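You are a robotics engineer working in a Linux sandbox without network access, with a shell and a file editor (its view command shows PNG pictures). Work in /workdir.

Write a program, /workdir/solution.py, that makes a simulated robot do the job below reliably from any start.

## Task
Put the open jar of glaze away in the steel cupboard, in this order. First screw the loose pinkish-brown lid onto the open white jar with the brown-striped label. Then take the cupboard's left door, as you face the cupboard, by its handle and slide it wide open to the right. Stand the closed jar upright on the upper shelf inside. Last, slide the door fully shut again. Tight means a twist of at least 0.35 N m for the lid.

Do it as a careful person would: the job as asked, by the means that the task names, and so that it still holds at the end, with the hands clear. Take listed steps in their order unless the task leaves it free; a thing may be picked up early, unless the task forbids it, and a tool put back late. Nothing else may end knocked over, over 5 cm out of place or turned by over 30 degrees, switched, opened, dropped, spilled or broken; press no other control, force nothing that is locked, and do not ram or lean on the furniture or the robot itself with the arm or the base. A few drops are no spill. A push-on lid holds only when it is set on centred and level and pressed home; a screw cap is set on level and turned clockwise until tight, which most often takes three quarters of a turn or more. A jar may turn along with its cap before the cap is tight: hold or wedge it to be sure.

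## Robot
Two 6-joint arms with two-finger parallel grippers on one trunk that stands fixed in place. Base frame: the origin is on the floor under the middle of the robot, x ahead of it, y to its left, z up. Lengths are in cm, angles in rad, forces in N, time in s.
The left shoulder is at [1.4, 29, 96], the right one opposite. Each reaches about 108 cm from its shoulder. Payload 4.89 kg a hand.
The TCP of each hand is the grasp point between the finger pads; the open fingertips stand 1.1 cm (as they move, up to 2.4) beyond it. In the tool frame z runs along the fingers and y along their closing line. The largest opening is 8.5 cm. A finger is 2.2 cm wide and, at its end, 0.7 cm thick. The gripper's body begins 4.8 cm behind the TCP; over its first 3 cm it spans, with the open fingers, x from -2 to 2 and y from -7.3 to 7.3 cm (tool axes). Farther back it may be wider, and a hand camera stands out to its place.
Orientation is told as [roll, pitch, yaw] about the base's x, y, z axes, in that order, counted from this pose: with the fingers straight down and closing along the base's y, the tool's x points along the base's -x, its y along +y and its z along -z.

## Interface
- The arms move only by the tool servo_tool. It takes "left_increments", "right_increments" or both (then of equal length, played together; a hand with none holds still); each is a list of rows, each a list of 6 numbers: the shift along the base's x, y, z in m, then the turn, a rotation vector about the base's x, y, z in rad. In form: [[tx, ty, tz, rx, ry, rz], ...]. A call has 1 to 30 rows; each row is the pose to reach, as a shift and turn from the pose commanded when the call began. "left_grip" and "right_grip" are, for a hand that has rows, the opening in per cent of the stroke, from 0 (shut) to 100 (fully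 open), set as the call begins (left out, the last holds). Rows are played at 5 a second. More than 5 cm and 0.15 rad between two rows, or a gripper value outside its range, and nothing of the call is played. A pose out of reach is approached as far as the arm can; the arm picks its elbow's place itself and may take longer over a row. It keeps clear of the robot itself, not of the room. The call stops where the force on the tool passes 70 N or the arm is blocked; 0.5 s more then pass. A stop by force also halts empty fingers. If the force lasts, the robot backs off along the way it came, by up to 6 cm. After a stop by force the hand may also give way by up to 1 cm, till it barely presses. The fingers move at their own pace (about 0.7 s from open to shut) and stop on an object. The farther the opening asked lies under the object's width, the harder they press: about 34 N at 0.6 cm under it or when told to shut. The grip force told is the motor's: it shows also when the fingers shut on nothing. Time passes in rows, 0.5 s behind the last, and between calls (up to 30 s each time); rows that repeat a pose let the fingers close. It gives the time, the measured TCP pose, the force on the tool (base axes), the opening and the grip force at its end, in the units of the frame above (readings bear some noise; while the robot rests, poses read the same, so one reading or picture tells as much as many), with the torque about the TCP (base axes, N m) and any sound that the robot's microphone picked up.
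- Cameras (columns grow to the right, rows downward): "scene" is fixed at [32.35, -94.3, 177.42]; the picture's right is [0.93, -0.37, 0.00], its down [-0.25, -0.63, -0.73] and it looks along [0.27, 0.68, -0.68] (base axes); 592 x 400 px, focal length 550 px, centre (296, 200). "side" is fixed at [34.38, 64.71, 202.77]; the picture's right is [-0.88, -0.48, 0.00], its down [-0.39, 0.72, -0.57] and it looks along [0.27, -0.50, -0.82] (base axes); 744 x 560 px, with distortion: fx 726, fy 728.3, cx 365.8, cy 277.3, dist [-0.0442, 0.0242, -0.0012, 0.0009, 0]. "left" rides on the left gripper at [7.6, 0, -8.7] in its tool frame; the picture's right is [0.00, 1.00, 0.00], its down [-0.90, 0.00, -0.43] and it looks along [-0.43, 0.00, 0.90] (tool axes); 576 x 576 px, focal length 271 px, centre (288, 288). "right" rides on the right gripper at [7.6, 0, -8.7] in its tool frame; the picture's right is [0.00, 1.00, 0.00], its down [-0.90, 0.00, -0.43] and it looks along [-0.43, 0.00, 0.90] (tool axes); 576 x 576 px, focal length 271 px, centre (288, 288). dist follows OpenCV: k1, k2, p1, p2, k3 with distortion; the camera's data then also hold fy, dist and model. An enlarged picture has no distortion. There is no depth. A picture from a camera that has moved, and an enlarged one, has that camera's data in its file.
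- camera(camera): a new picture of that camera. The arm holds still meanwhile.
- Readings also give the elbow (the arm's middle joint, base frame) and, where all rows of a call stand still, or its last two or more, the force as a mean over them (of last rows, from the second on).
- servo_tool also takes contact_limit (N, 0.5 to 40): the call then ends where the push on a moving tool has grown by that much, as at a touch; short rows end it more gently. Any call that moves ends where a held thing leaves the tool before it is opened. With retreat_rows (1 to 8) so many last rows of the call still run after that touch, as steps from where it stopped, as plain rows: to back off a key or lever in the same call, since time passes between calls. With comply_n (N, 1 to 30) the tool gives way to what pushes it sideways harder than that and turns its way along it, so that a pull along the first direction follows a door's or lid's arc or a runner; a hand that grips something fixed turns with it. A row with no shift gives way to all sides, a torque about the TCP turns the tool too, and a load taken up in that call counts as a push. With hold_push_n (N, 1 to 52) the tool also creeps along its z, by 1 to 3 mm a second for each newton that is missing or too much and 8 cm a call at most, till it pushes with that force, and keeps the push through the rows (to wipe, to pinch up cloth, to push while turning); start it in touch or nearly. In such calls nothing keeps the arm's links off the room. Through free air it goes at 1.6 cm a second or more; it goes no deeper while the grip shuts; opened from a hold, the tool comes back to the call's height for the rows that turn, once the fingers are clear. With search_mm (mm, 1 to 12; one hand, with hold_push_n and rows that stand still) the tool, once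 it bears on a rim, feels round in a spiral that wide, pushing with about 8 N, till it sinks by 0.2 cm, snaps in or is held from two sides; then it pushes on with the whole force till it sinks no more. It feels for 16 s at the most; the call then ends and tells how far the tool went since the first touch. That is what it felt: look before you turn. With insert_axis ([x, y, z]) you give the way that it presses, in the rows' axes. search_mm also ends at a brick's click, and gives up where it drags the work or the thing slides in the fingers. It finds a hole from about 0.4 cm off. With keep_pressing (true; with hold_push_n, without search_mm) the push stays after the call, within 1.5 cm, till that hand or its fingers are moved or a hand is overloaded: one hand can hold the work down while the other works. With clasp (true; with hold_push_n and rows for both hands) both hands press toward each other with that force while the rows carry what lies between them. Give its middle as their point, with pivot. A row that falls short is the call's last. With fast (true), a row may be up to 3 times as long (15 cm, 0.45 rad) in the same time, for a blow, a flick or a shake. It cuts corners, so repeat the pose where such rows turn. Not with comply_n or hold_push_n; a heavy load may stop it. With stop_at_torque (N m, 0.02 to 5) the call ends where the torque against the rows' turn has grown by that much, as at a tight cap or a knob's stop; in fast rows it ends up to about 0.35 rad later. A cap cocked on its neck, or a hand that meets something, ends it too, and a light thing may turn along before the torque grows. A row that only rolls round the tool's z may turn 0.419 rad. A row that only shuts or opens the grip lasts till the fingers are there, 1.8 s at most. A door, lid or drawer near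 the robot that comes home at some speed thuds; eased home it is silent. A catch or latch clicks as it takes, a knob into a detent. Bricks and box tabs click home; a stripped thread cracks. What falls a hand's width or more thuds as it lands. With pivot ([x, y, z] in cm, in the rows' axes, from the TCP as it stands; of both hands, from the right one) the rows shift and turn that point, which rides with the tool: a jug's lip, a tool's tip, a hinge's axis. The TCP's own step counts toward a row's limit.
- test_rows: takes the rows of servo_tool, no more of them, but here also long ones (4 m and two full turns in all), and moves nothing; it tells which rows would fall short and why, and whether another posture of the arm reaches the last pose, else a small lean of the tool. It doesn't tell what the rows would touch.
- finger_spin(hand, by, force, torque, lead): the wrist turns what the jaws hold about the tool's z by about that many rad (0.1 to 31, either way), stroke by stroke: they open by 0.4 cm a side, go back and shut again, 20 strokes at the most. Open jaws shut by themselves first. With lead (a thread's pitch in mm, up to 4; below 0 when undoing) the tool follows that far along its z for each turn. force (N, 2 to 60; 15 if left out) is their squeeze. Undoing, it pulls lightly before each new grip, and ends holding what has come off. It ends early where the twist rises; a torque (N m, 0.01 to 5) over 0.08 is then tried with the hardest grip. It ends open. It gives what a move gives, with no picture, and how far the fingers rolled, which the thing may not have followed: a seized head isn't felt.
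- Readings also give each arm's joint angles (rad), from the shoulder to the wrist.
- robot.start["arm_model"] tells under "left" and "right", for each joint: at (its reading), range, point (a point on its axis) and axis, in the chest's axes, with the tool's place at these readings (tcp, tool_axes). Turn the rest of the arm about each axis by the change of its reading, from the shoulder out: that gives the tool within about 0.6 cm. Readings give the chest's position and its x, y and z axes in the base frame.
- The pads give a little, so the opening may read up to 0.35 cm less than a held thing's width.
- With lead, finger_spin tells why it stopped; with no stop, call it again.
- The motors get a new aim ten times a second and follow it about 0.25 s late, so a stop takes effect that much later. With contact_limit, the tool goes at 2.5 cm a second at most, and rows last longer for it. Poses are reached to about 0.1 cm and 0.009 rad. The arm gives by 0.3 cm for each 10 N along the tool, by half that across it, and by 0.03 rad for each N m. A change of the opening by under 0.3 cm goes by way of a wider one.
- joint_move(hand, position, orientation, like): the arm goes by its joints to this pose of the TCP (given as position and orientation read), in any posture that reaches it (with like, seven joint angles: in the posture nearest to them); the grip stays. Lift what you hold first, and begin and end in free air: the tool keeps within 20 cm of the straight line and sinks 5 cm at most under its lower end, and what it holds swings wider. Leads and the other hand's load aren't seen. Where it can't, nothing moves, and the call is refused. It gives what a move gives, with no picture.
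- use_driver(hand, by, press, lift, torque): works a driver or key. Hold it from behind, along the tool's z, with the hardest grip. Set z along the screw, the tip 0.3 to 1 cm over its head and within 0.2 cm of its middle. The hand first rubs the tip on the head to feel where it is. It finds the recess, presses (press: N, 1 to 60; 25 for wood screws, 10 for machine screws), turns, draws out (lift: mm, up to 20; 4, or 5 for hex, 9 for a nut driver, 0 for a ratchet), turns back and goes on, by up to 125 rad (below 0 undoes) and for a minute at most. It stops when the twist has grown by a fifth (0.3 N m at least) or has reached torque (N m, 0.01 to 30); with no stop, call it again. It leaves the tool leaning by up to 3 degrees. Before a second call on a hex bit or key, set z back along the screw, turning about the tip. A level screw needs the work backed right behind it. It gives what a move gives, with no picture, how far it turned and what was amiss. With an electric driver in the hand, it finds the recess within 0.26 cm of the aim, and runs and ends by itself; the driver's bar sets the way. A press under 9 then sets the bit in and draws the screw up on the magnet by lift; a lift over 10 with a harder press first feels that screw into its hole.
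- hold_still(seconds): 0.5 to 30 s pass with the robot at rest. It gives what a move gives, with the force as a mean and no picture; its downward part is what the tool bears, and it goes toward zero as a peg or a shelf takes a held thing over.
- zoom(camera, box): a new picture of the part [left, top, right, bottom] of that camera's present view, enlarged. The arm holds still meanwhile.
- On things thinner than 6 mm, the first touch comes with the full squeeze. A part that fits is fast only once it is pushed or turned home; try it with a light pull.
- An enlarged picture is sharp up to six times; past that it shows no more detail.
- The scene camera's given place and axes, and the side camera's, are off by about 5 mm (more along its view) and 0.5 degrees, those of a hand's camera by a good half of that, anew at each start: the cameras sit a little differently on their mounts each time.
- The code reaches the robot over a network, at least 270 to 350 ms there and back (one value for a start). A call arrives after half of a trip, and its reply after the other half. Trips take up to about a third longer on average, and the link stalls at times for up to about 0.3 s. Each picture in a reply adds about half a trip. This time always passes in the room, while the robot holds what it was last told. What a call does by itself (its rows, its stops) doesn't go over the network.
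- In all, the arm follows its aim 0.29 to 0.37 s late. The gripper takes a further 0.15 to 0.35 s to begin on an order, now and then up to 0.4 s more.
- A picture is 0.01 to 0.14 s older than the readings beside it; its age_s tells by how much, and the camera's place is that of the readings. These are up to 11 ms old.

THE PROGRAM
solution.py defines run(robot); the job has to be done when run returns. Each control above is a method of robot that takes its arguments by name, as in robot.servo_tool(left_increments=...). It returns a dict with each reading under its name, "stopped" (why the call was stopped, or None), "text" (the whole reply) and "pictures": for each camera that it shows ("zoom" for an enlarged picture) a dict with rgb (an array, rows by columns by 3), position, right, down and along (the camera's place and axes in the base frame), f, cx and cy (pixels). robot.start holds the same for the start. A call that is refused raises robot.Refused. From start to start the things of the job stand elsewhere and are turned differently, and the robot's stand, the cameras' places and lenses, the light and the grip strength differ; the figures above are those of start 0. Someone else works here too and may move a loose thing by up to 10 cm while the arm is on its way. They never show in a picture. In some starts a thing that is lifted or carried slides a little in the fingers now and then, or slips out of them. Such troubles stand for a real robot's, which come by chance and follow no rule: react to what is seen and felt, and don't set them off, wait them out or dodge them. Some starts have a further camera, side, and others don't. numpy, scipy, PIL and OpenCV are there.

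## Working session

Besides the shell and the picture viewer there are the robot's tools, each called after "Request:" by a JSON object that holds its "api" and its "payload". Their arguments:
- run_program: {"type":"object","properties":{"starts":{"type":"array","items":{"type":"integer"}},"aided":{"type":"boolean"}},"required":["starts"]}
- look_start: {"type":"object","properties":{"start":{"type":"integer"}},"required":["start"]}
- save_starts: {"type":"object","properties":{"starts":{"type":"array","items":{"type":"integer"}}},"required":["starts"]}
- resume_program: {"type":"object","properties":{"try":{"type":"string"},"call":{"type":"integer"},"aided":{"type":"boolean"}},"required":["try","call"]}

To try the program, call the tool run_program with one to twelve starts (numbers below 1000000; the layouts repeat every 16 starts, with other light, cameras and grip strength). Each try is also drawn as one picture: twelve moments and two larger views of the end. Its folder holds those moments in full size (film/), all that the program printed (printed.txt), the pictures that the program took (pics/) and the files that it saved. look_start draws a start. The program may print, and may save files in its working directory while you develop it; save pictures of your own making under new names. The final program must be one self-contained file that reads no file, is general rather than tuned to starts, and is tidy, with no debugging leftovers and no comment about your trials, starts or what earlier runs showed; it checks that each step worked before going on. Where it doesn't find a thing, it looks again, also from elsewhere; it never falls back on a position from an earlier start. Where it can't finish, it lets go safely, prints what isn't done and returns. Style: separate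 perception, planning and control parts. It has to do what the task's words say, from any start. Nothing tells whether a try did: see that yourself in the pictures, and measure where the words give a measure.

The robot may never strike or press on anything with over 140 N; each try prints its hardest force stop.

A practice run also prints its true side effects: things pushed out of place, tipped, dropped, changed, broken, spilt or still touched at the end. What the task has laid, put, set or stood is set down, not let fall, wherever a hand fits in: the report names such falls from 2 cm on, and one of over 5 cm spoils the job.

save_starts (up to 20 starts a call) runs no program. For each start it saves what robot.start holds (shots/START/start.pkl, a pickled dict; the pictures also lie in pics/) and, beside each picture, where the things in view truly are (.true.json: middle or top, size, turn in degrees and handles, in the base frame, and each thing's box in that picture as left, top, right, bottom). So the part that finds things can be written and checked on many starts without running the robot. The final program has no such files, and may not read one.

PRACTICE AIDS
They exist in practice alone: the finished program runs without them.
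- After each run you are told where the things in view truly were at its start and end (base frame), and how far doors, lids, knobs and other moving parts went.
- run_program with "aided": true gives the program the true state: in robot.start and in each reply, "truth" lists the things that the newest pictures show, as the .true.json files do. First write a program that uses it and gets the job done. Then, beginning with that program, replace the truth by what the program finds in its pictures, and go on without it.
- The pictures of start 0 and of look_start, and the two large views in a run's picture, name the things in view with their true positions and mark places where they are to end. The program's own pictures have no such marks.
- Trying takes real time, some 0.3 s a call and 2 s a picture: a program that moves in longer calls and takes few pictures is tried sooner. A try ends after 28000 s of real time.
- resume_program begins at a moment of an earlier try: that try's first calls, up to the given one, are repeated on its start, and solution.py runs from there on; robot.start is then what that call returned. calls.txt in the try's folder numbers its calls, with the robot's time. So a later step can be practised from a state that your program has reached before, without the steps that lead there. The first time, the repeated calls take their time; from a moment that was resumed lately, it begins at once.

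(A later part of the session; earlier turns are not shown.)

View /workdir/view/right.png

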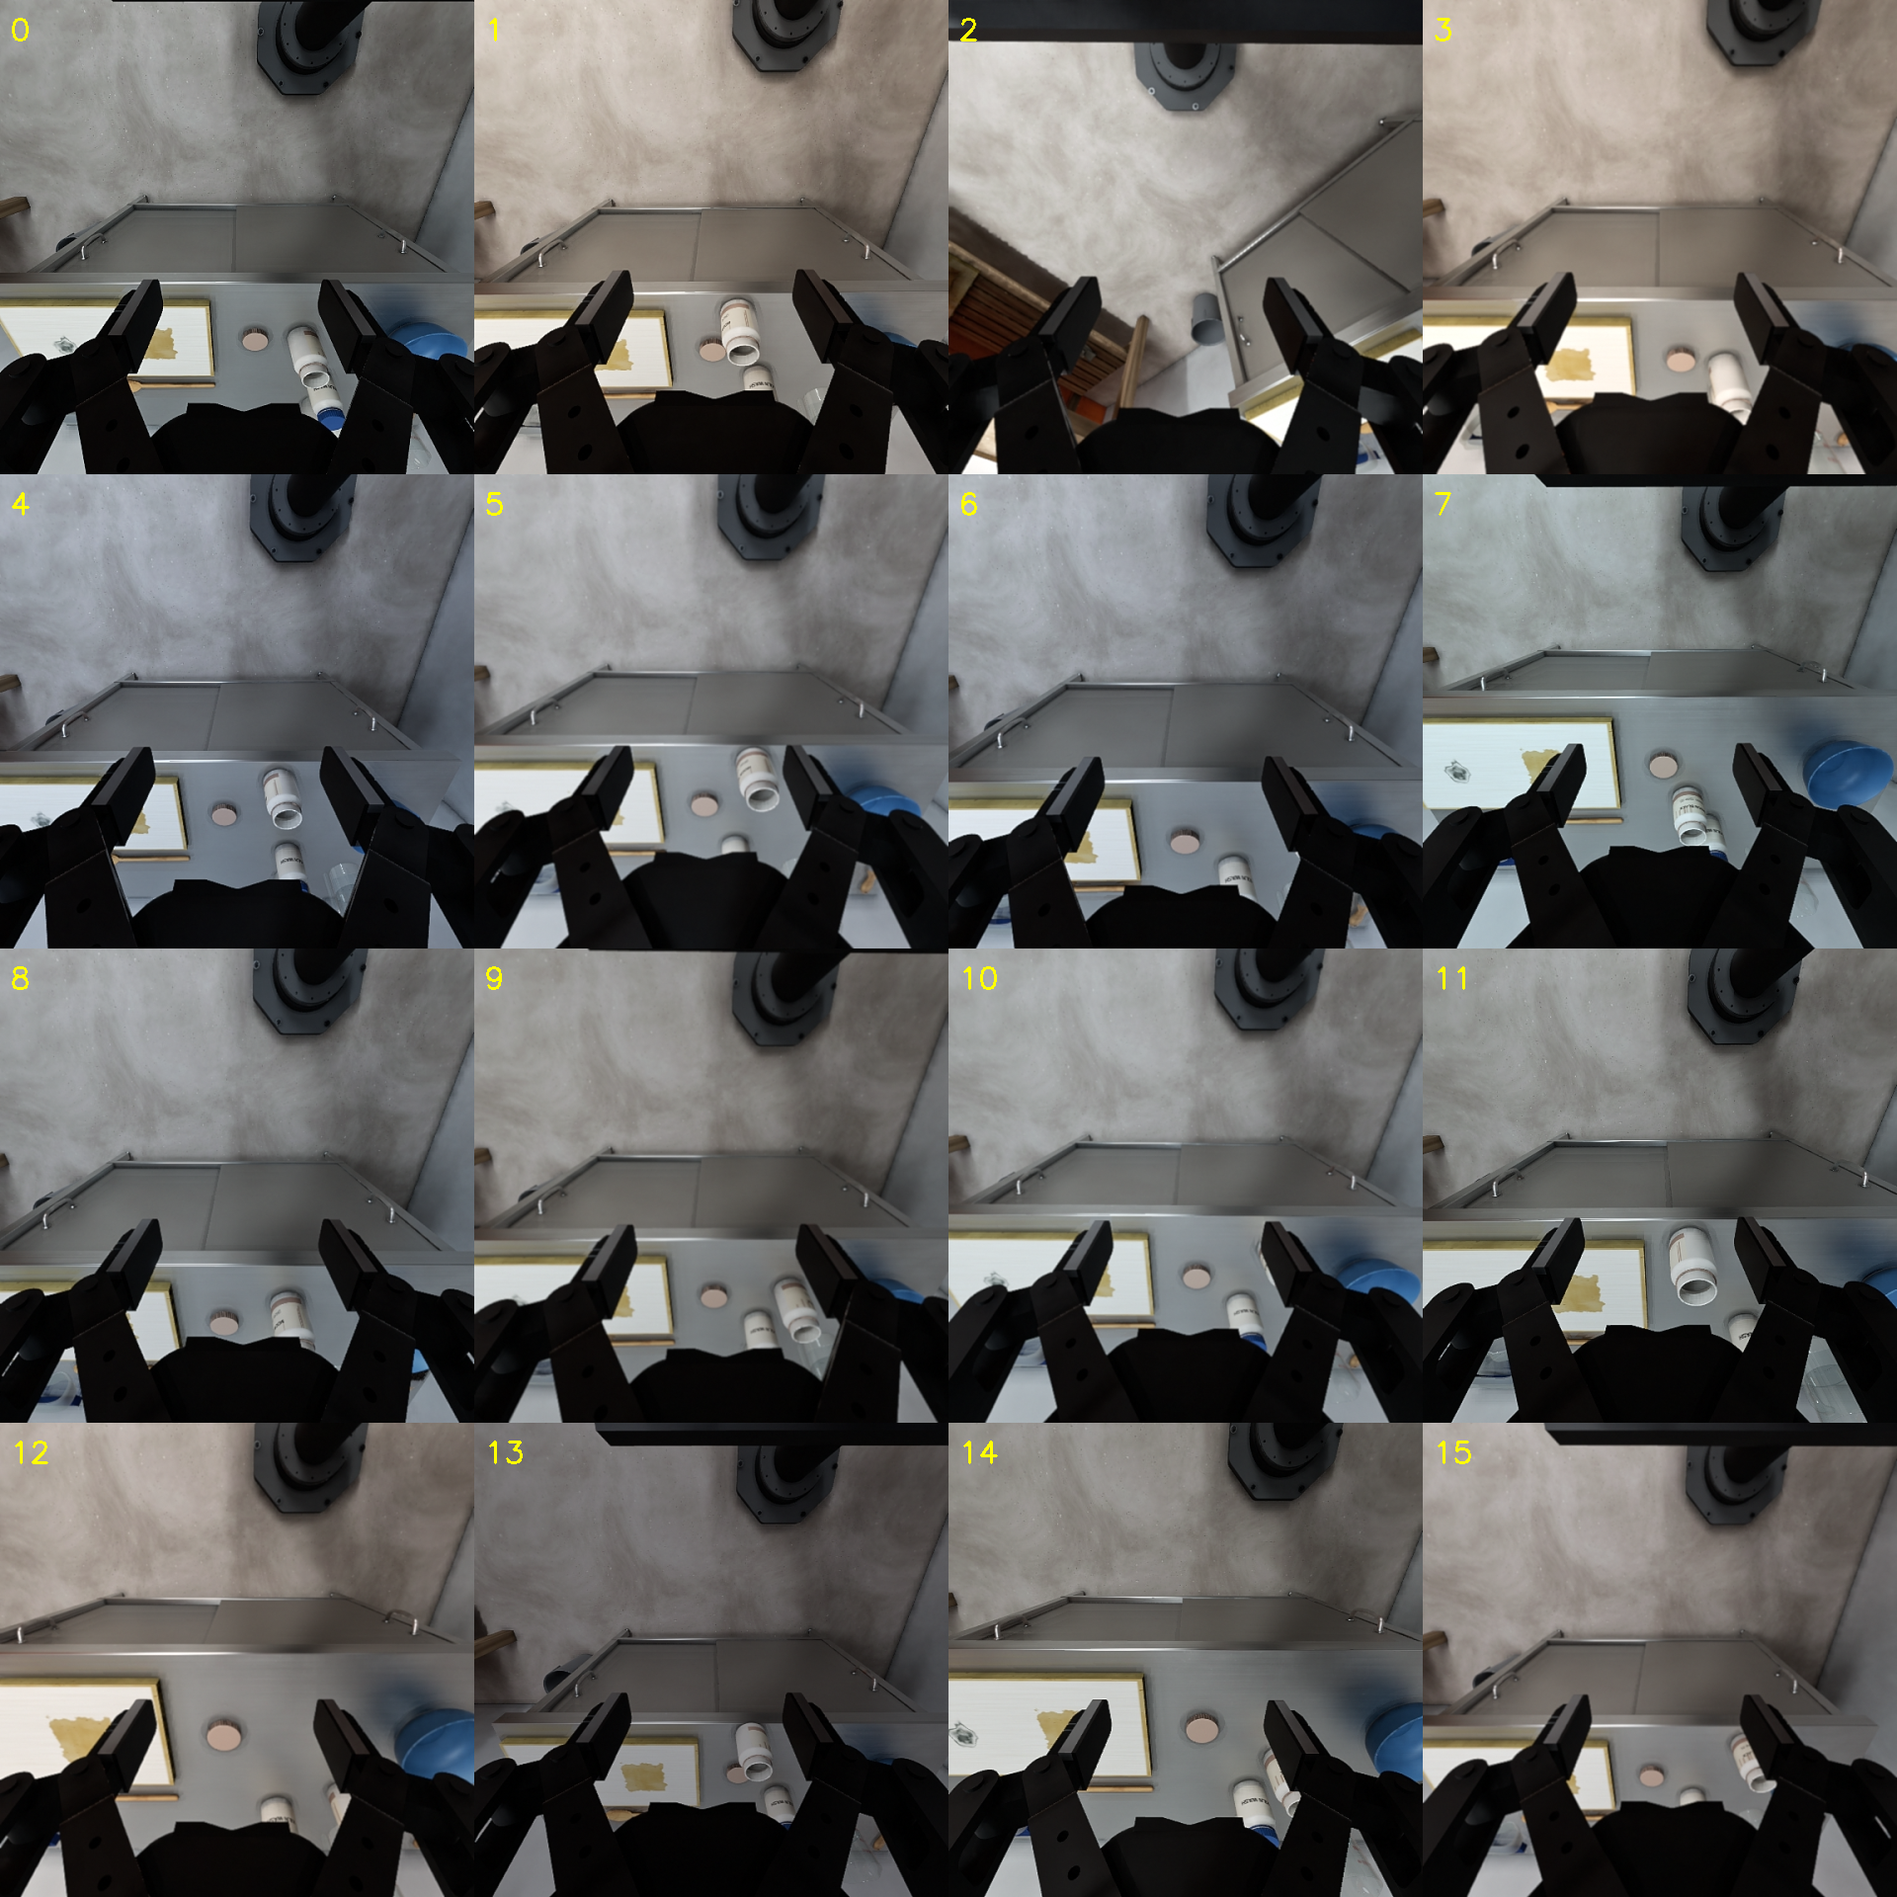

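View /workdir/view/side.png

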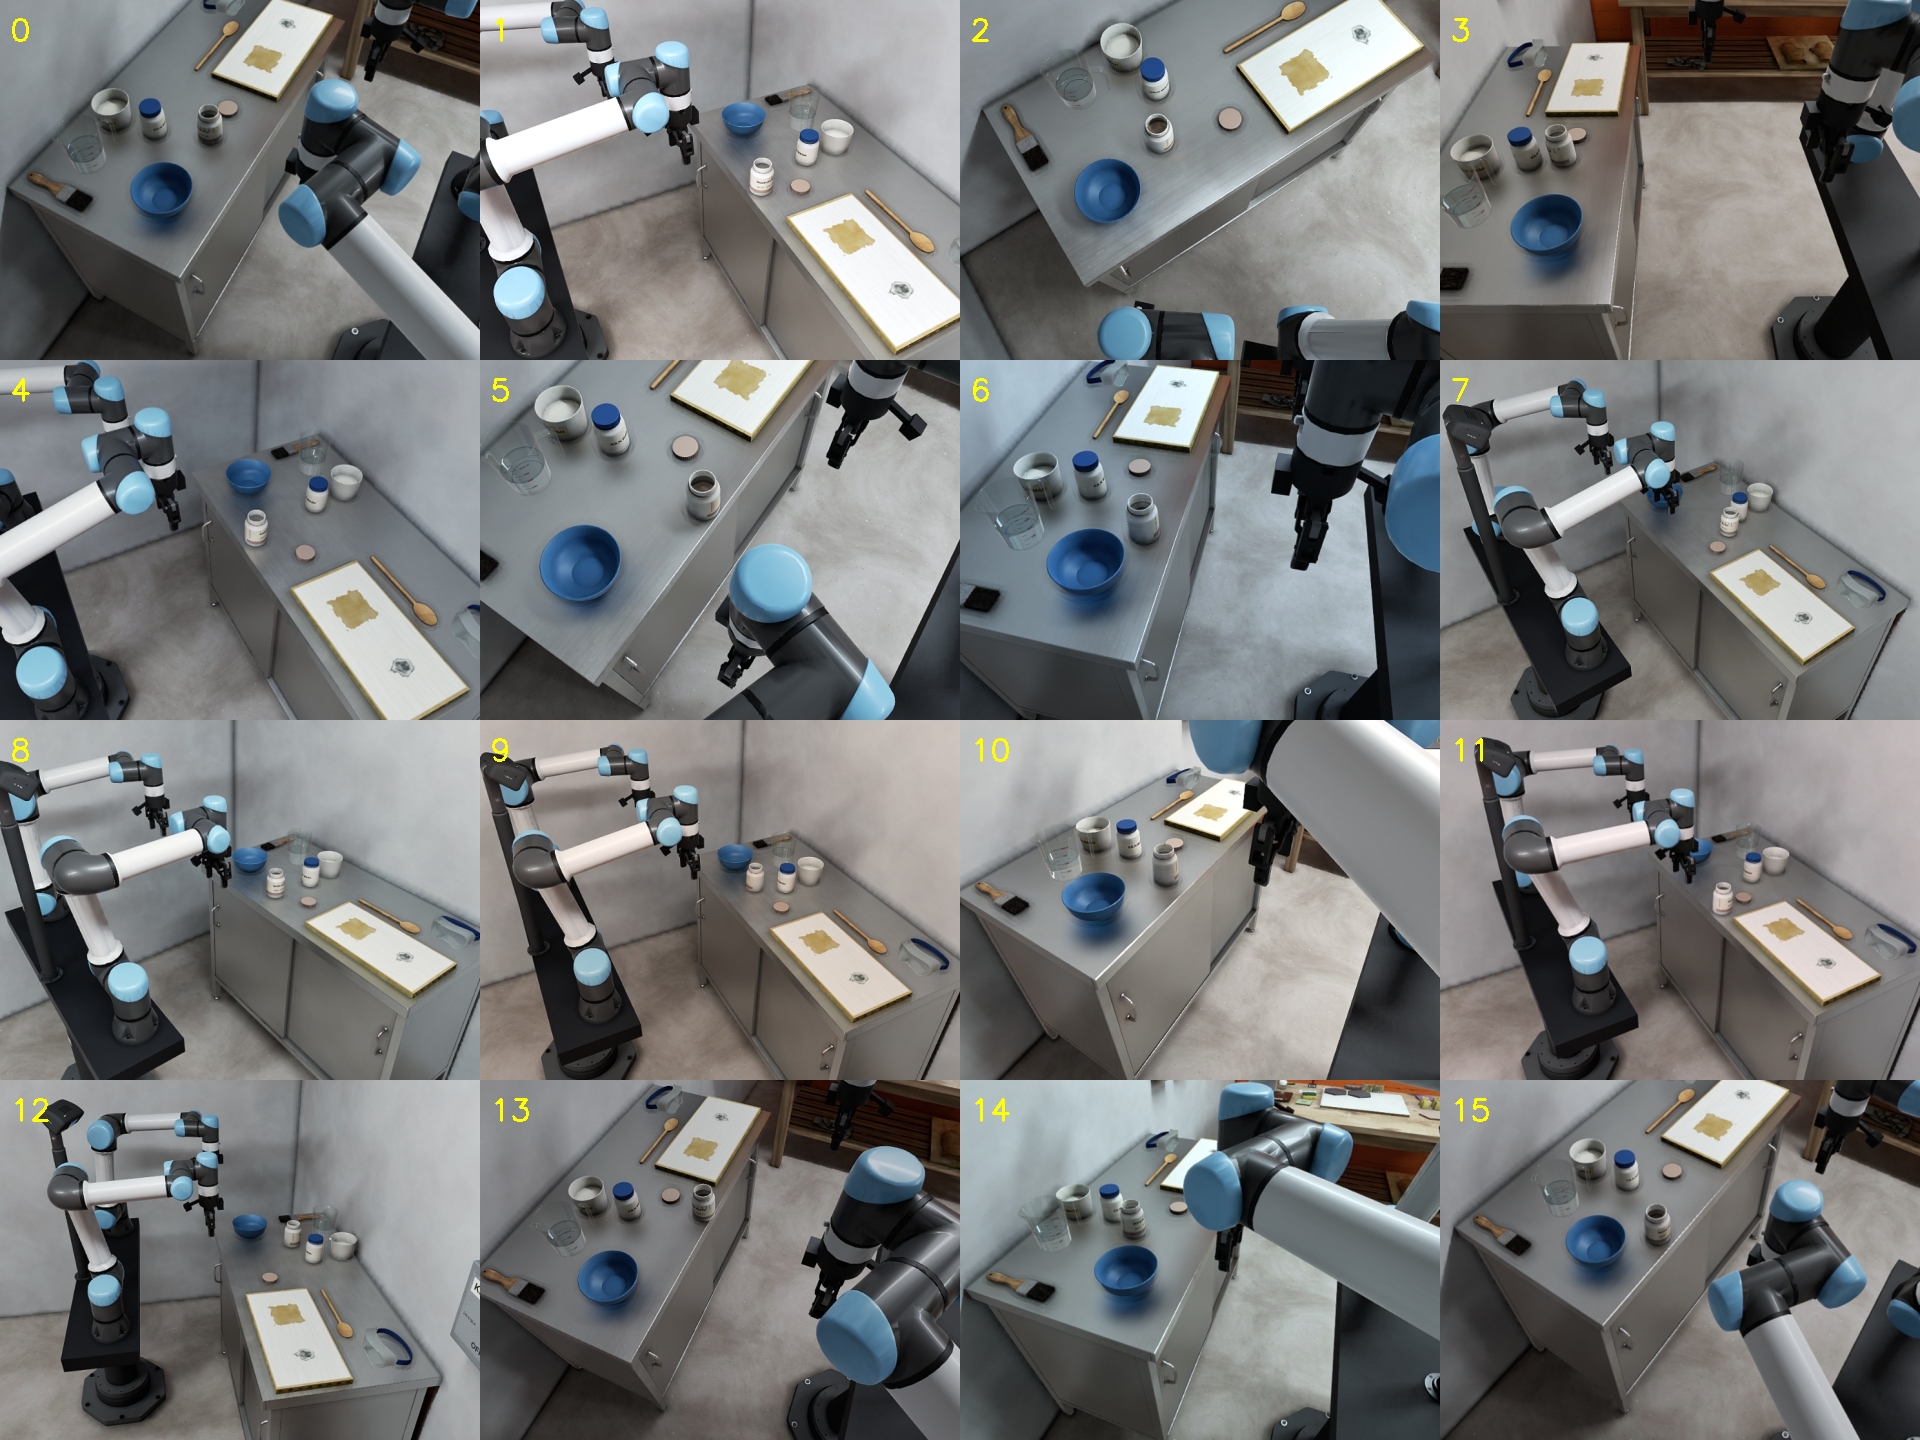

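```bash
mkdir -p /workdir/dev && cd /workdir/dev && cat > base.py <<'EOF'
import math, pickle, json, glob
import numpy as np, cv2
from scipy.spatial.transform import Rotation as Rot
UP=np.array([0,0,1.0]); R0=np.diag([-1.,1,-1])
def rpy2R(o): return Rot.from_euler('xyz',o).as_matrix()@R0
def R2rpy(R): return Rot.from_matrix(R@R0).as_euler('xyz')
def rot(axis,a): return Rot.from_rotvec(np.asarray(axis,float)*a).as_matrix()
def tool_R(yaw,pitch,roll=0.0):
    """tool z heads along yaw, pitch below level; roll 0: camera on top/ahead"""
    z=np.array([math.cos(yaw)*math.cos(pitch),math.sin(yaw)*math.cos(pitch),-math.sin(pitch)])
    x=np.array([math.cos(yaw)*math.sin(pitch),math.sin(yaw)*math.sin(pitch),math.cos(pitch)])
    R=np.stack([x,np.cross(z,x),z],1)
    return R@rot([0,0,1],roll)
L1,L2,D4,D5,D6=42.5,39.2,13.4,10.0,24.21
LO=np.array([-2.96706,-1.65806,0.03491,-1.15192,-2.96706,-3.05433]); HI=np.array([2.96706,1.95477,2.86234,4.76475,2.96706,3.05433])
def sgn(h): return 1.0 if h=='right' else -1.0
def fk(h,q,full=False):
    s=sgn(h); B=np.array([6,-42*s,96.]); th=s*q[0]
    a=np.array([math.cos(th),math.sin(th),0]); n=np.array([-math.sin(th),math.cos(th),0])
    d=lambda t: math.sin(t)*a+math.cos(t)*UP
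    E=B+L1*d(q[1]); W1=E+L2*d(q[1]+q[2]); ph=q[1]+q[2]-q[3]+math.pi/2
    e=d(ph); W2=W1+s*D4*n; W=W2+D5*e
    t=s*n*math.cos(q[4])+d(ph+math.pi/2)*math.sin(q[4])
    x=rot(s*t,q[5])@(-e)
    R=np.stack([x,np.cross(t,x),t],1); P=W+D6*t
    if full: return dict(B=B,E=E,W1=W1,W2=W2,W=W,n=s*n,e=e,P=P,R=R)
    return P,R
def ik(h,P,R,br):
    s=sgn(h); B=np.array([6,-42*s,96.]); t=R[:,2]; W=P-D6*t-B
    r=math.hypot(W[0],W[1])
    if r<=D4: return None
    th=math.atan2(W[1],W[0])-s*math.asin(D4/r)
    a=np.array([math.cos(th),math.sin(th),0]); n=np.array([-math.sin(th),math.cos(th),0])
    q5=br*math.acos(np.clip(s*t@n,-1,1))
    ph=math.atan2(br*(t@a),br*t[2])-math.pi/2
    e=math.sin(ph)*a+math.cos(ph)*UP
    w=W-D5*e; u,v=w@a,w[2]
    c=(u*u+v*v-L1*L1-L2*L2)/(2*L1*L2)
    if abs(c)>1: return None
    q3=math.acos(c); q2=math.atan2(u,v)-math.atan2(L2*math.sin(q3),L1+L2*c)
    q4=(q2+q3+math.pi/2-ph-LO[3]+0.18)%(2*math.pi)+LO[3]-0.18
    q6=math.atan2(np.cross(-e,R[:,0])@(s*t),-e@R[:,0])
    return np.array([s*th,q2,q3,q4,q5,q6])
def q6of(q7): q=np.array(q7,float); return q[[0,1,3,4,5,6]]
def q7of(q): return [float(q[0]),float(q[1]),0.0,*map(float,q[2:])]
def project(p,X):
    X=np.asarray(X,float)-p['position']; z=X@p['along']; x=X@p['right']/z; y=X@p['down']/z
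    if p.get('dist') is not None:
        k1,k2,p1,p2,k3=p['dist']; r=x*x+y*y; g=1+k1*r+k2*r*r+k3*r**3
        x,y=x*g+2*p1*x*y+p2*(r+2*x*x),y*g+p1*(r+2*y*y)+2*p2*x*y
    return np.stack([p['cx']+p['f']*x,p['cy']+p.get('fy',p['f'])*y],-1)
def ray(p,uv):
    uv=np.asarray(uv,float); x=(uv[...,0]-p['cx'])/p['f']; y=(uv[...,1]-p['cy'])/p.get('fy',p['f'])
    if p.get('dist') is not None:
        k1,k2,p1,p2,k3=p['dist']; x0,y0=x,y
        for _ in range(6):
            r=x*x+y*y; g=1+k1*r+k2*r*r+k3*r**3
            x,y=(x0-2*p1*x*y-p2*(r+2*x*x))/g,(y0-p1*(r+2*y*y)-2*p2*x*y)/g
    return x[...,None]*np.array(p['right'])+y[...,None]*np.array(p['down'])+np.array(p['along'])
def onz(p,uv,z):
    d=ray(p,uv); return p['position']+d*((z-p['position'][2])/d[...,2])[...,None]
class Bot:
    def __init__(s,robot): s.r=robot; s.last=robot.start
    def pose(s,h): return np.array(s.last[h+'_position'],float),rpy2R(s.last[h+'_orientation'])
    def q(s,h): return q6of(s.last[h+'_joint angles'])
    def call(s,name,**k):
        r=getattr(s.r,name)(**k)
        if 'left_position' in r or 'right_position' in r: s.last={**s.last,**r}
        return r
    def show(s,h,tag=''):
        l=s.last; print(tag,h,'t',l['time'],'P',l[h+'_position'],'O',l[h+'_orientation'],'F',l[h+'_wrist_force'],'T',l[h+'_wrist_torque'],'w',l[h+'_width'],'g',l[h+'_gripper_force'],'q',l[h+'_joint angles'],'stop',l.get('stopped'))
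    def poses(s,h,poses,grip=None,**k):
        r=None
        for i in range(0,len(poses),30):
            P0,Ra=s.pose(h)
            rows=[[*map(float,(P-P0)/100),*map(float,Rot.from_matrix(R@Ra.T).as_rotvec())] for P,R in poses[i:i+30]]
            a={h+'_increments':rows,**k}
            if grip is not None: a[h+'_grip']=grip
            r=s.call('servo_tool',**a)
            if r['stopped']: print('STOP',r['stopped']); break
        return r
    def line(s,h,P,R=None,step=3.0,turn=0.12,grip=None,hold=0,**k):
        P0,Ra=s.pose(h); R=Ra if R is None else R; P=np.array(P,float)
        w=Rot.from_matrix(R@Ra.T).as_rotvec()
        n=max(1,math.ceil(np.linalg.norm(P-P0)/step),math.ceil(np.linalg.norm(w)/turn))
        return s.poses(h,[(P0+(P-P0)*i/n,rot(w,i/n)@Ra) for i in list(range(1,n+1))+[n]*hold],grip,**k)
    def joints(s,h,q1,**k):
        q0=s.q(h); n=400; out=[]; Pl,Rl=fk(h,q0)
        for i in range(1,n+1):
            P,R=fk(h,q0+(q1-q0)*i/n)
            if i==n or np.linalg.norm(P-Pl)>3.5 or Rot.from_matrix(R@Rl.T).magnitude()>0.11: out.append((P,R)); Pl,Rl=P,R
        return s.poses(h,out,**k)
EOF
python3 -c "
from base import *
for i in range(16):
    s=pickle.load(open(f'../shots/{i}/start.pkl','rb'))
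    for h in ['left','right']:
        q=q6of(s['arm_model'][h]['at']); P,R=fk(h,q)
        if i<4: print(i,h,np.round(P-s[h+'_position'],2),np.round(R2rpy(R),3),np.round(ik(h,P,R,1)-q,5), np.round(P-[0,0,96]-s['arm_model'][h]['tcp'],3))
    for h in ['left','right']:
        p=s['pictures'][h]; R=rpy2R(s[h+'_orientation']); print('    cam',i,h,np.round(R.T@(p['position']-s[h+'_position']),2),np.round(R.T@p['along'],3),p['f'])
"

```

```text
0 left [-0.01  0.01 -0.01] [0. 0. 0.] [0. 0. 0. 0. 0. 0.] [-0.001  0.008 -0.01 ]
0 right [-0.01  0.   -0.  ] [-0. -0.  0.] [-0. -0. -0.  0.  0. -0.] [-0.     0.001 -0.004]
    cam 0 left [ 7.63 -0.03 -8.66] [-0.431 -0.001  0.902] 271.2
    cam 0 right [ 7.72 -0.04 -8.62] [-0.43  -0.     0.903] 271.2
1 left [-0.01 -0.   -0.02] [ 0. -0. -0.] [ 0. -0.  0.  0.  0.  0.] [ 0.008  0.005 -0.009]
1 right [0.01 0.02 0.  ] [-0. -0. -0.] [ 0.  0. -0. -0.  0.  0.] [ 0.003 -0.004  0.001]
    cam 1 left [ 7.67  0.   -8.65] [-0.43  -0.     0.903] 271.2
    cam 1 right [ 7.55  0.01 -8.63] [-0.43  -0.     0.903] 271.2
2 left [ 0.01 -0.03 -0.02] [-0.  0. -0.] [0. 0. 0. 0. 0. 0.] [-0.002 -0.006 -0.005]
2 right [-0.01  0.   -0.02] [ 0.    -0.001  0.   ] [ 0. -0. -0. -0.  0.  0.] [-0.005  0.004 -0.011]
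    cam 2 left [ 7.63 -0.06 -8.65] [-0.43  -0.     0.903] 271.2
    cam 2 right [ 7.7   0.01 -8.61] [-0.431 -0.     0.902] 271.2
3 left [-0.02  0.02 -0.02] [-0.  0.  0.] [0. 0. 0. 0. 0. 0.] [ 0.004 -0.001 -0.009]
3 right [-0.   -0.01 -0.01] [-0. -0.  0.] [ 0. -0.  0.  0.  0.  0.] [-0.003  0.001 -0.008]
    cam 3 left [ 7.62 -0.03 -8.63] [-0.43  -0.     0.903] 271.2
    cam 3 right [ 7.72 -0.04 -8.62] [-0.43  -0.     0.903] 271.2
    cam 4 left [ 7.65  0.   -8.67] [-0.431  0.     0.902] 271.2
    cam 4 right [ 7.67  0.06 -8.65] [-0.431  0.001  0.902] 271.2
    cam 5 left [ 7.62 -0.07 -8.66] [-0.431 -0.     0.903] 271.2
    cam 5 right [ 7.7  -0.05 -8.63] [-0.43  -0.     0.903] 271.2
    cam 6 left [ 7.67  0.   -8.63] [-0.431 -0.     0.902] 271.2
    cam 6 right [ 7.62  0.1  -8.59] [-0.431  0.     0.902] 271.2
    cam 7 left [ 7.68  0.03 -8.66] [-0.432 -0.     0.902] 271.2
    cam 7 right [ 7.56  0.06 -8.62] [-0.432 -0.     0.902] 271.2
    cam 8 left [ 7.63  0.04 -8.65] [-0.429 -0.001  0.903] 271.2
    cam 8 right [ 7.54  0.06 -8.62] [-0.43  -0.001  0.903] 271.2
    cam 9 left [ 7.67 -0.04 -8.63] [-0.43  -0.002  0.903] 271.2
    cam 9 right [ 7.66  0.09 -8.61] [-0.431 -0.002  0.902] 271.2
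    cam 10 left [ 7.58  0.02 -8.67] [-0.431  0.     0.902] 271.2
    cam 10 right [ 7.64 -0.09 -8.63] [-0.431 -0.     0.902] 271.2
    cam 11 left [ 7.63 -0.03 -8.64] [-0.43   0.001  0.903] 271.2
    cam 11 right [ 7.71  0.07 -8.61] [-0.43   0.002  0.903] 271.2
    cam 12 left [ 7.65 -0.04 -8.63] [-0.43  -0.002  0.903] 271.2
    cam 12 right [ 7.66  0.09 -8.61] [-0.431 -0.001  0.902] 271.2
    cam 13 left [ 7.62  0.07 -8.66] [-0.43   0.001  0.903] 271.2
    cam 13 right [ 7.55  0.01 -8.63] [-0.43   0.001  0.903] 271.2
    cam 14 left [ 7.62  0.05 -8.63] [-0.429 -0.001  0.903] 271.2
    cam 14 right [ 7.53 -0.04 -8.63] [-0.43  -0.002  0.903] 271.2
    cam 15 left [ 7.66 -0.06 -8.63] [-0.43   0.001  0.903] 271.2
    cam 15 right [ 7.67  0.06 -8.63] [-0.431  0.001  0.902] 271.2
```

Request:
{"api": "look_start", "payload": {"start": 2}}

```text
time: 0.0
left_position: [14.1, 78.69, 114.54]
left_orientation: [0.0, 0.0, 0.0]
left_wrist_force: [-0.4, 0.2, 1.0]
left_wrist_torque: [0.02, -0.04, -0.02]
left_width: 8.51
left_gripper_force: 0.1
left_joint angles: [-1.717, -0.337, 0.0, 1.84, 1.504, 1.571, -1.717]
left_elbow: [8.61, 28.37, 136.01]
right_position: [38.81, 0.35, 119.81]
right_orientation: [0.0, 0.0, 0.0]
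right_wrist_force: [0.0, 0.4, 0.4]
right_wrist_torque: [-0.01, -0.01, -0.03]
right_width: 8.53
right_gripper_force: 0.1
right_joint angles: [0.66, 0.072, 0.0, 1.356, 1.428, 1.571, 0.658]
right_elbow: [8.01, -39.55, 138.53]
chest position: [-0.0, -0.02, 96.0]
chest axes: [[1.0, 0.0002, 0.0], [-0.0002, 1.0, 0.0], [0.0, 0.0, 1.0]]
pictures: runs/002_start2/pics/000_scene.png, runs/002_start2/pics/000_right.png, runs/002_start2/pics/000_left.png, runs/002_start2/pics/000_side.png
```

```bash
cd /workdir/dev && cat > ex1.py <<'EOF'
def run(robot):
    b=Bot(robot)
    import time
    print(robot.start.get('truth'))
    r=robot.zoom(camera='scene',box=[340,100,520,260]); print({k:(v if k!='pictures' else {c:{a:(x.shape if a=='rgb' else x) for a,x in p.items()} for c,p in v.items()}) for k,v in r.items()})
    r=robot.zoom(camera='side',box=[250,390,370,490])
    r=b.line('right',[75,-27,115]); print(r['text'], r.keys(), r['pictures'].keys())
    r=robot.camera(camera='right'); print(r['text'], r.keys(), r['pictures'].keys())
    b.line('right',[87,-27,105]); b.show('right')
    robot.camera(camera='right')
    robot.zoom(camera='right',box=[200,200,376,376])
    b.line('right',[86.5,-14.9,112]); b.show('right')
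    robot.camera(camera='right')
    robot.zoom(camera='right',box=[200,200,376,376])
    b.line('right',[50,-35,120]); b.show('right')
    P=np.array([55,15,100.]); R=tool_R(-0.2,0.5)
    q=ik('left',P,R,-1); print(q)
    try:
        r=b.call('joint_move',hand='left',position=list(P),orientation=list(R2rpy(R)),like=q7of(q)); print(r['text'])
    except robot.Refused as e: print('refused',e); return
    robot.camera(camera='left'); robot.camera(camera='scene'); robot.camera(camera='side')
    b.line('left',[55,21,66],tool_R(0,0.2)); b.show('left')
    robot.camera(camera='left'); robot.camera(camera='scene'); robot.camera(camera='side')
    robot.zoom(camera='left',box=[200,200,376,376])
    b.line('left',[62,12,63],tool_R(-0.3+0.8,0.0)); b.show('left')
    robot.camera(camera='left'); robot.camera(camera='scene'); robot.camera(camera='side')
EOF
cat base.py ex1.py > ../solution.py
```

```text
(no output)
```

Request:
{"api": "run_program", "payload": {"starts": [0], "aided": true}}

```text
start 0: the program ran to its end; ended at 31 s after 24 calls; force stops 0; side effects: none; picture: runs/003_start0/film.png
truly, at the start (base frame, cm): glaze jar middle [86.5, -14.9, 95.6], turned 158.0 degrees; left glaze cupboard sliding door middle [74.2, -3.4, 52.8], slid to 0.0 (shut 0.0, open 44.0)
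truly, at the end (base frame, cm): glaze jar middle [86.5, -14.9, 95.6], turned 158.0 degrees; left glaze cupboard sliding door middle [74.2, -3.4, 52.8], slid to 0.0 (shut 0.0, open 44.0); rinsing bowl middle [86.0, 12.0, 93.6], turned -180.0 degrees
truly, parts that move: left glaze cupboard sliding door slides from 0 (shut) to 440 (open) mm: 0 at the start, 0 to 0 on the way, 0 at the end

right_joint angles: [0.023, 0.508, 0.0, 0.908, 1.412, 1.571, 0.023]
right_elbow: [26.68, -40.55, 133.09]
right joints allow a turn about the tool's z of: [2.967, -2.967]
chest position: [-0.01, 0.03, 96.01]
chest axes: [[1.0, 0.0001, 0.0], [-0.0001, 1.0, -0.0001], [0.0, 0.0001, 1.0]] dict_keys(['stopped', 'text', 'time', 'left_position', 'left_orientation', 'left_wrist_force', 'left_wrist_torque', 'left_width', 'left_gripper_force', 'left_joint angles', 'left_elbow', 'right_position', 'right_orientation', 'right_wrist_force', 'right_wrist_torque', 'right_width', 'right_gripper_force', 'right_joint angles', 'right_elbow', "right joints allow a turn about the tool's z of", 'chest position', 'chest axes', 'truth', 'pictures']) dict_keys([])
taken dict_keys(['stopped', 'text', 'taken', 'truth', 'pictures']) dict_keys(['right'])
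 right t 6.8 P [86.95, -27.0, 105.01] O [0.0, 0.002, 0.0] F [0.1, -0.2, -0.2] T [0.02, 0.0, -0.01] w 8.53 g 0.1 q [0.019, 0.871, 0.0, 0.552, 1.421, 1.571, 0.019] stop None
 right t 10.1 P [86.49, -18.93, 109.48] O [-0.001, -0.007, 0.0] F [-0.2, -0.1, 0.3] T [0.02, -0.02, -0.02] w 8.53 g 0.0 q [0.119, 1.08, 0.0, 0.026, 1.112, 1.573, 0.119] stop None
 right t 15.1 P [49.99, -35.07, 120.13] O [0.0, -0.007, 0.0] F [0.0, 0.5, 0.3] T [0.0, -0.04, -0.02] w 8.53 g 0.1 q [-0.15, -0.152, 0.0, 1.562, 1.417, 1.569, -0.15] stop None
[ 0.30103048  0.0857444   1.96130949 -0.02589631 -1.65942414  0.04856385]
time: 20.0
left_position: [55.01, 15.03, 100.01]
left_orientation: [-0.007, 1.068, 2.934]
left_wrist_force: [-0.3, -0.2, -0.8]
left_wrist_torque: [0.02, 0.03, -0.02]
left_width: 8.53
left_gripper_force: 0.1
left_joint angles: [0.3, 0.086, 0.0, 1.958, -0.031, -1.66, 0.045]
left_elbow: [9.48, 40.6, 138.21]
right_position: [50.0, -35.02, 120.11]
right_orientation: [-0.002, -0.005, 0.0]
right_wrist_force: [-0.7, 0.6, -0.2]
right_wrist_torque: [-0.02, 0.0, 0.0]
right_width: 8.53
right_gripper_force: 0.0
right_joint angles: [-0.148, -0.15, 0.0, 1.56, 1.417, 1.571, -0.148]
right_elbow: [0.06, -40.33, 138.29]
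chest position: [-0.01, 0.02, 96.01]
chest axes: [[1.0, 0.0, 0.0], [0.0, 1.0, 0.0], [0.0, 0.0, 1.0]]
 left t 25.1 P [54.8, 21.06, 66.01] O [0.007, 1.375, -3.131] F [-0.3, 0.3, 0.8] T [0.03, -0.01, 0.02] w 8.53 g 0.1 q [0.274, 0.983, 0.0, 2.248, 1.457, -1.843, 0.058] stop None
 left t 29.4 P [62.12, 11.96, 63.02] O [1.412, 1.564, -1.237] F [-0.5, -0.4, -1.4] T [0.0, 0.01, -0.02] w 8.53 g 0.2 q [0.623, 1.23, 0.0, 1.588, 1.246, -2.688, 0.009] stop None
```

```bash
cd /workdir/runs/003_start0; ls . pics film; cat calls.txt; head -c 3500 printed.txt
```

```text
.:
calls.txt
film
film.png
pics
printed.txt
solution.py

film:
00_0s.png
01_7s.png
02_7s.png
03_15s.png
04_15s.png
05_21s.png
06_21s.png
07_26s.png
08_26s.png
09_30s.png
10_30s.png
11_31s.png

pics:
000_left.json
000_left.png
000_right.json
000_right.png
000_scene.json
000_scene.png
000_side.json
000_side.png
001_zoom.json
001_zoom.png
002_zoom.json
002_zoom.png
004_right.json
004_right.png
007_right.json
007_right.png
008_zoom.json
008_zoom.png
010_right.json
010_right.png
011_zoom.json
011_zoom.png
015_left.json
015_left.png
016_scene.json
016_scene.png
017_side.json
017_side.png
019_left.json
019_left.png
020_scene.json
020_scene.png
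021_side.json
021_side.png
022_zoom.json
022_zoom.png
024_left.json
024_left.png
025_scene.json
025_scene.png
026_side.json
026_side.png
1 0.3 s zoom
2 0.8 s zoom
3 4.0 s servo_tool
4 4.4 s camera
5 6.8 s servo_tool
6 7.2 s camera
7 7.7 s zoom
8 10.1 s servo_tool
9 10.4 s camera
10 11.0 s zoom
11 15.1 s servo_tool
12 20.0 s joint_move
13 20.3 s camera
14 20.9 s camera
15 21.5 s camera
16 25.1 s servo_tool
17 25.5 s camera
18 26.0 s camera
19 26.5 s camera
20 27.1 s zoom
21 29.4 s servo_tool
22 29.9 s camera
23 30.4 s camera
24 30.9 s camera
[{'name': 'glaze jar', 'centre': [86.5, -14.9, 95.6], 'size': [7.6, 7.6, 11.3], 'yaw': 158.0, 'tilt': 0, 'foot_top_z': [90.0, 101.3]}, {'name': 'left glaze cupboard sliding door', 'centre': [74.2, -3.4, 52.8], 'handles': [[69.4, 21.0, 63.0]], 'moves': 'slides', 'axis': [0.0, -1.0, 0.0], 'now': 0.0, 'shut_open': [0.0, 44.0]}]
{'stopped': None, 'text': '2.50 times; it has an f, cx and cy of its own', '2.50 times; it has an f, cx and cy of its own': '', 'truth': [{'name': 'glaze jar', 'centre': [86.5, -14.9, 95.6], 'size': [7.6, 7.6, 11.3], 'yaw': 158.0, 'tilt': 0, 'foot_top_z': [90.0, 101.3]}, {'name': 'left glaze cupboard sliding door', 'centre': [74.2, -3.4, 52.8], 'handles': [[69.4, 21.0, 63.0]], 'moves': 'slides', 'axis': [0.0, -1.0, 0.0], 'now': 0.0, 'shut_open': [0.0, 44.0]}], 'pictures': {'zoom': {'position': array([ 32.35, -94.3 , 177.42]), 'right': array([ 0.9279, -0.3729,  0.    ]), 'down': array([-0.2542, -0.6325, -0.7317]), 'along': array([ 0.2728,  0.6789, -0.6817]), 'f': 1373.7, 'cx': -39.0, 'cy': 250.0, 'age_s': 0.026, 'rgb': (400, 592, 3)}}}
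time: 4.0
left_position: [45.33, 13.98, 123.72]
left_orientation: [0.0, 0.0, 0.0]
left_wrist_force: [0.6, -0.2, 0.5]
left_wrist_torque: [0.01, 0.0, 0.02]
left_width: 8.53
left_gripper_force: 0.1
left_joint angles: [0.339, -0.038, 0.0, 1.367, 1.328, 1.571, 0.339]
left_elbow: [4.08, 41.97, 138.48]
right_position: [75.02, -27.02, 115.01]
right_orientation: [0.0, 0.002, 0.0]
right_wrist_force: [0.5, 0.2, 0.1]
right_wrist_torque: [-0.02, -0.02, 0.0]
right_width: 8.53
right_gripper_force: 0.0
right_joint angles: [0.023, 0.508, 0.0, 0.908, 1.412, 1.571, 0.023]
right_elbow: [26.68, -40.55, 133.09]
right joints allow a turn about the tool's z of: [2.967, -2.967]
chest position: [-0.01, 0.03, 96.01]
chest axes: [[1.0, 0.0001, 0.0], [-0.0001, 1.0, -0.0001], [0.0, 0.0001, 1.0]] dict_keys(['stopped', 'text', 'time', 'left_position', 'left_orientation', 'left_wrist_force', 'left_wrist_torque', 'left_width', 'left_gripper_force', 'left_joint angles', 'left_elbow', 'right_position', 'right_orientation', 'right_wrist_force', 'right_wrist_torque', 'right_width', 'right_gripper_force', 'right_joint angles', 'right_elbow', "right joints allow a turn about the tool's z of", 'chest position', 'chest axes', 'truth', 'pictures']) dict_keys([])
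taken dict_keys(['stopped', 'text', 'taken', 'truth', 'pictures']) dict_keys(['right'])
 right t 6.8 P [86.95, -27.0, 105.01] O [0.0, 0.002, 0.0] F [0.1, -0.2, -0.2] T [0.02, 0.0, -0.01] w 8.53 g 0.1 q [0.019, 0.871, 0.0, 0.552, 1.421, 1.571, 0.019] stop None
 right t 10.1 P [86.49, -18.93, 109.48] O [-0.001, -0.007, 0.0] F [-0.2, -0.1, 0.3] T [0.02, -0.02, -0.02] w 8.53 g 0.0 q [0.119, 1.08, 0.0, 0.026, 1.112, 1.573, 0.119] stop None
 right t 15.1 P [49.99, -35.07, 120.13] O [0.0, -0.007, 0.0] F [0.0, 0.5, 0.3] T [0.0, -0.04, -0.02] w 8.53 g 0.1 q [-0.15, -0.152, 0.0, 1.562, 1.417, 1.569, -0.15] stop None
[ 0.30103048  0.0857444   1.96130949 -0.02589631 -1.65942414  0.04856385]
time: 20.0
left_position: [55.01, 15.03, 100.01]
left_orientation: [-0.007, 1.068, 2.934]
left_wrist_force: [-0.3, -0.2, -0.8]
left_wrist_torque: [0.02, 0.03, -0.02]
left_width: 8.53
left_gripper_force: 0.1
left_joint angles: [0.3, 0.086, 0.0, 1.958, -0.031, -1.66, 0.045]
left_elbow: [9.48, 40.6, 138.21]
right_position: [50.0, -35.02, 120.11]
right_orientation: [-0.002, -0.005, 0.0]
right_wrist_force: [-0.7, 0.6, -0.2]
right_wrist_torque: [-0.02, 0.0, 0.0]
right_width: 8.53
right_gripper_force: 
```

View /workdir/runs/003_start0/film.png

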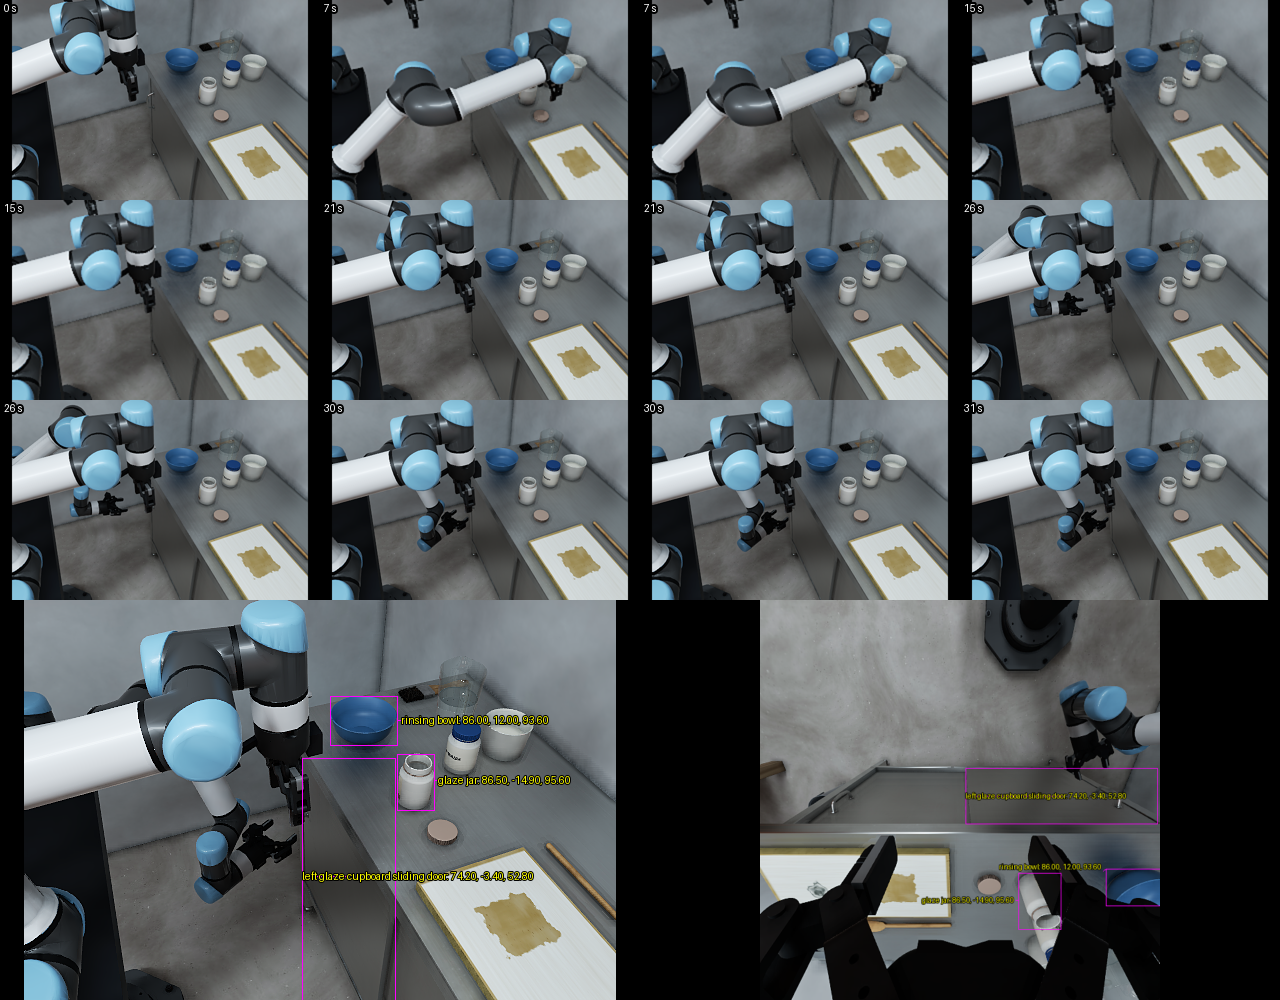

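```bash
cd /workdir/dev && cat > mont.py <<'EOF'
import sys,cv2,numpy as np,os
def mont(files,out,cols=3,size=576):
    ims=[]
    for f in files:
        im=cv2.imread(f) if isinstance(f,str) else f
        s=size/max(im.shape[:2]); im=cv2.resize(im,None,fx=s,fy=s,interpolation=cv2.INTER_AREA if s<1 else cv2.INTER_CUBIC)
        c=np.zeros((size,size,3),np.uint8); c[:im.shape[0],:im.shape[1]]=im[:size,:size]
        if isinstance(f,str): cv2.putText(c,os.path.basename(f)[:-4],(5,18),0,0.55,(0,255,255),1)
        ims.append(c)
    while len(ims)%cols: ims.append(np.zeros_like(ims[0]))
    cv2.imwrite(out,np.vstack([np.hstack(ims[i:i+cols]) for i in range(0,len(ims),cols)]))
if __name__=='__main__':
    mont(sys.argv[4:],sys.argv[1],int(sys.argv[2]),int(sys.argv[3]))
EOF
cd ../runs/003_start0/pics; python3 /workdir/dev/mont.py /workdir/view/m.png 3 576 001_zoom.png 002_zoom.png 004_right.png 007_right.png 008_zoom.png 010_right.png 011_zoom.png 015_left.png 019_left.png 022_zoom.png 024_left.png 026_side.png
```

```text
(no output)
```

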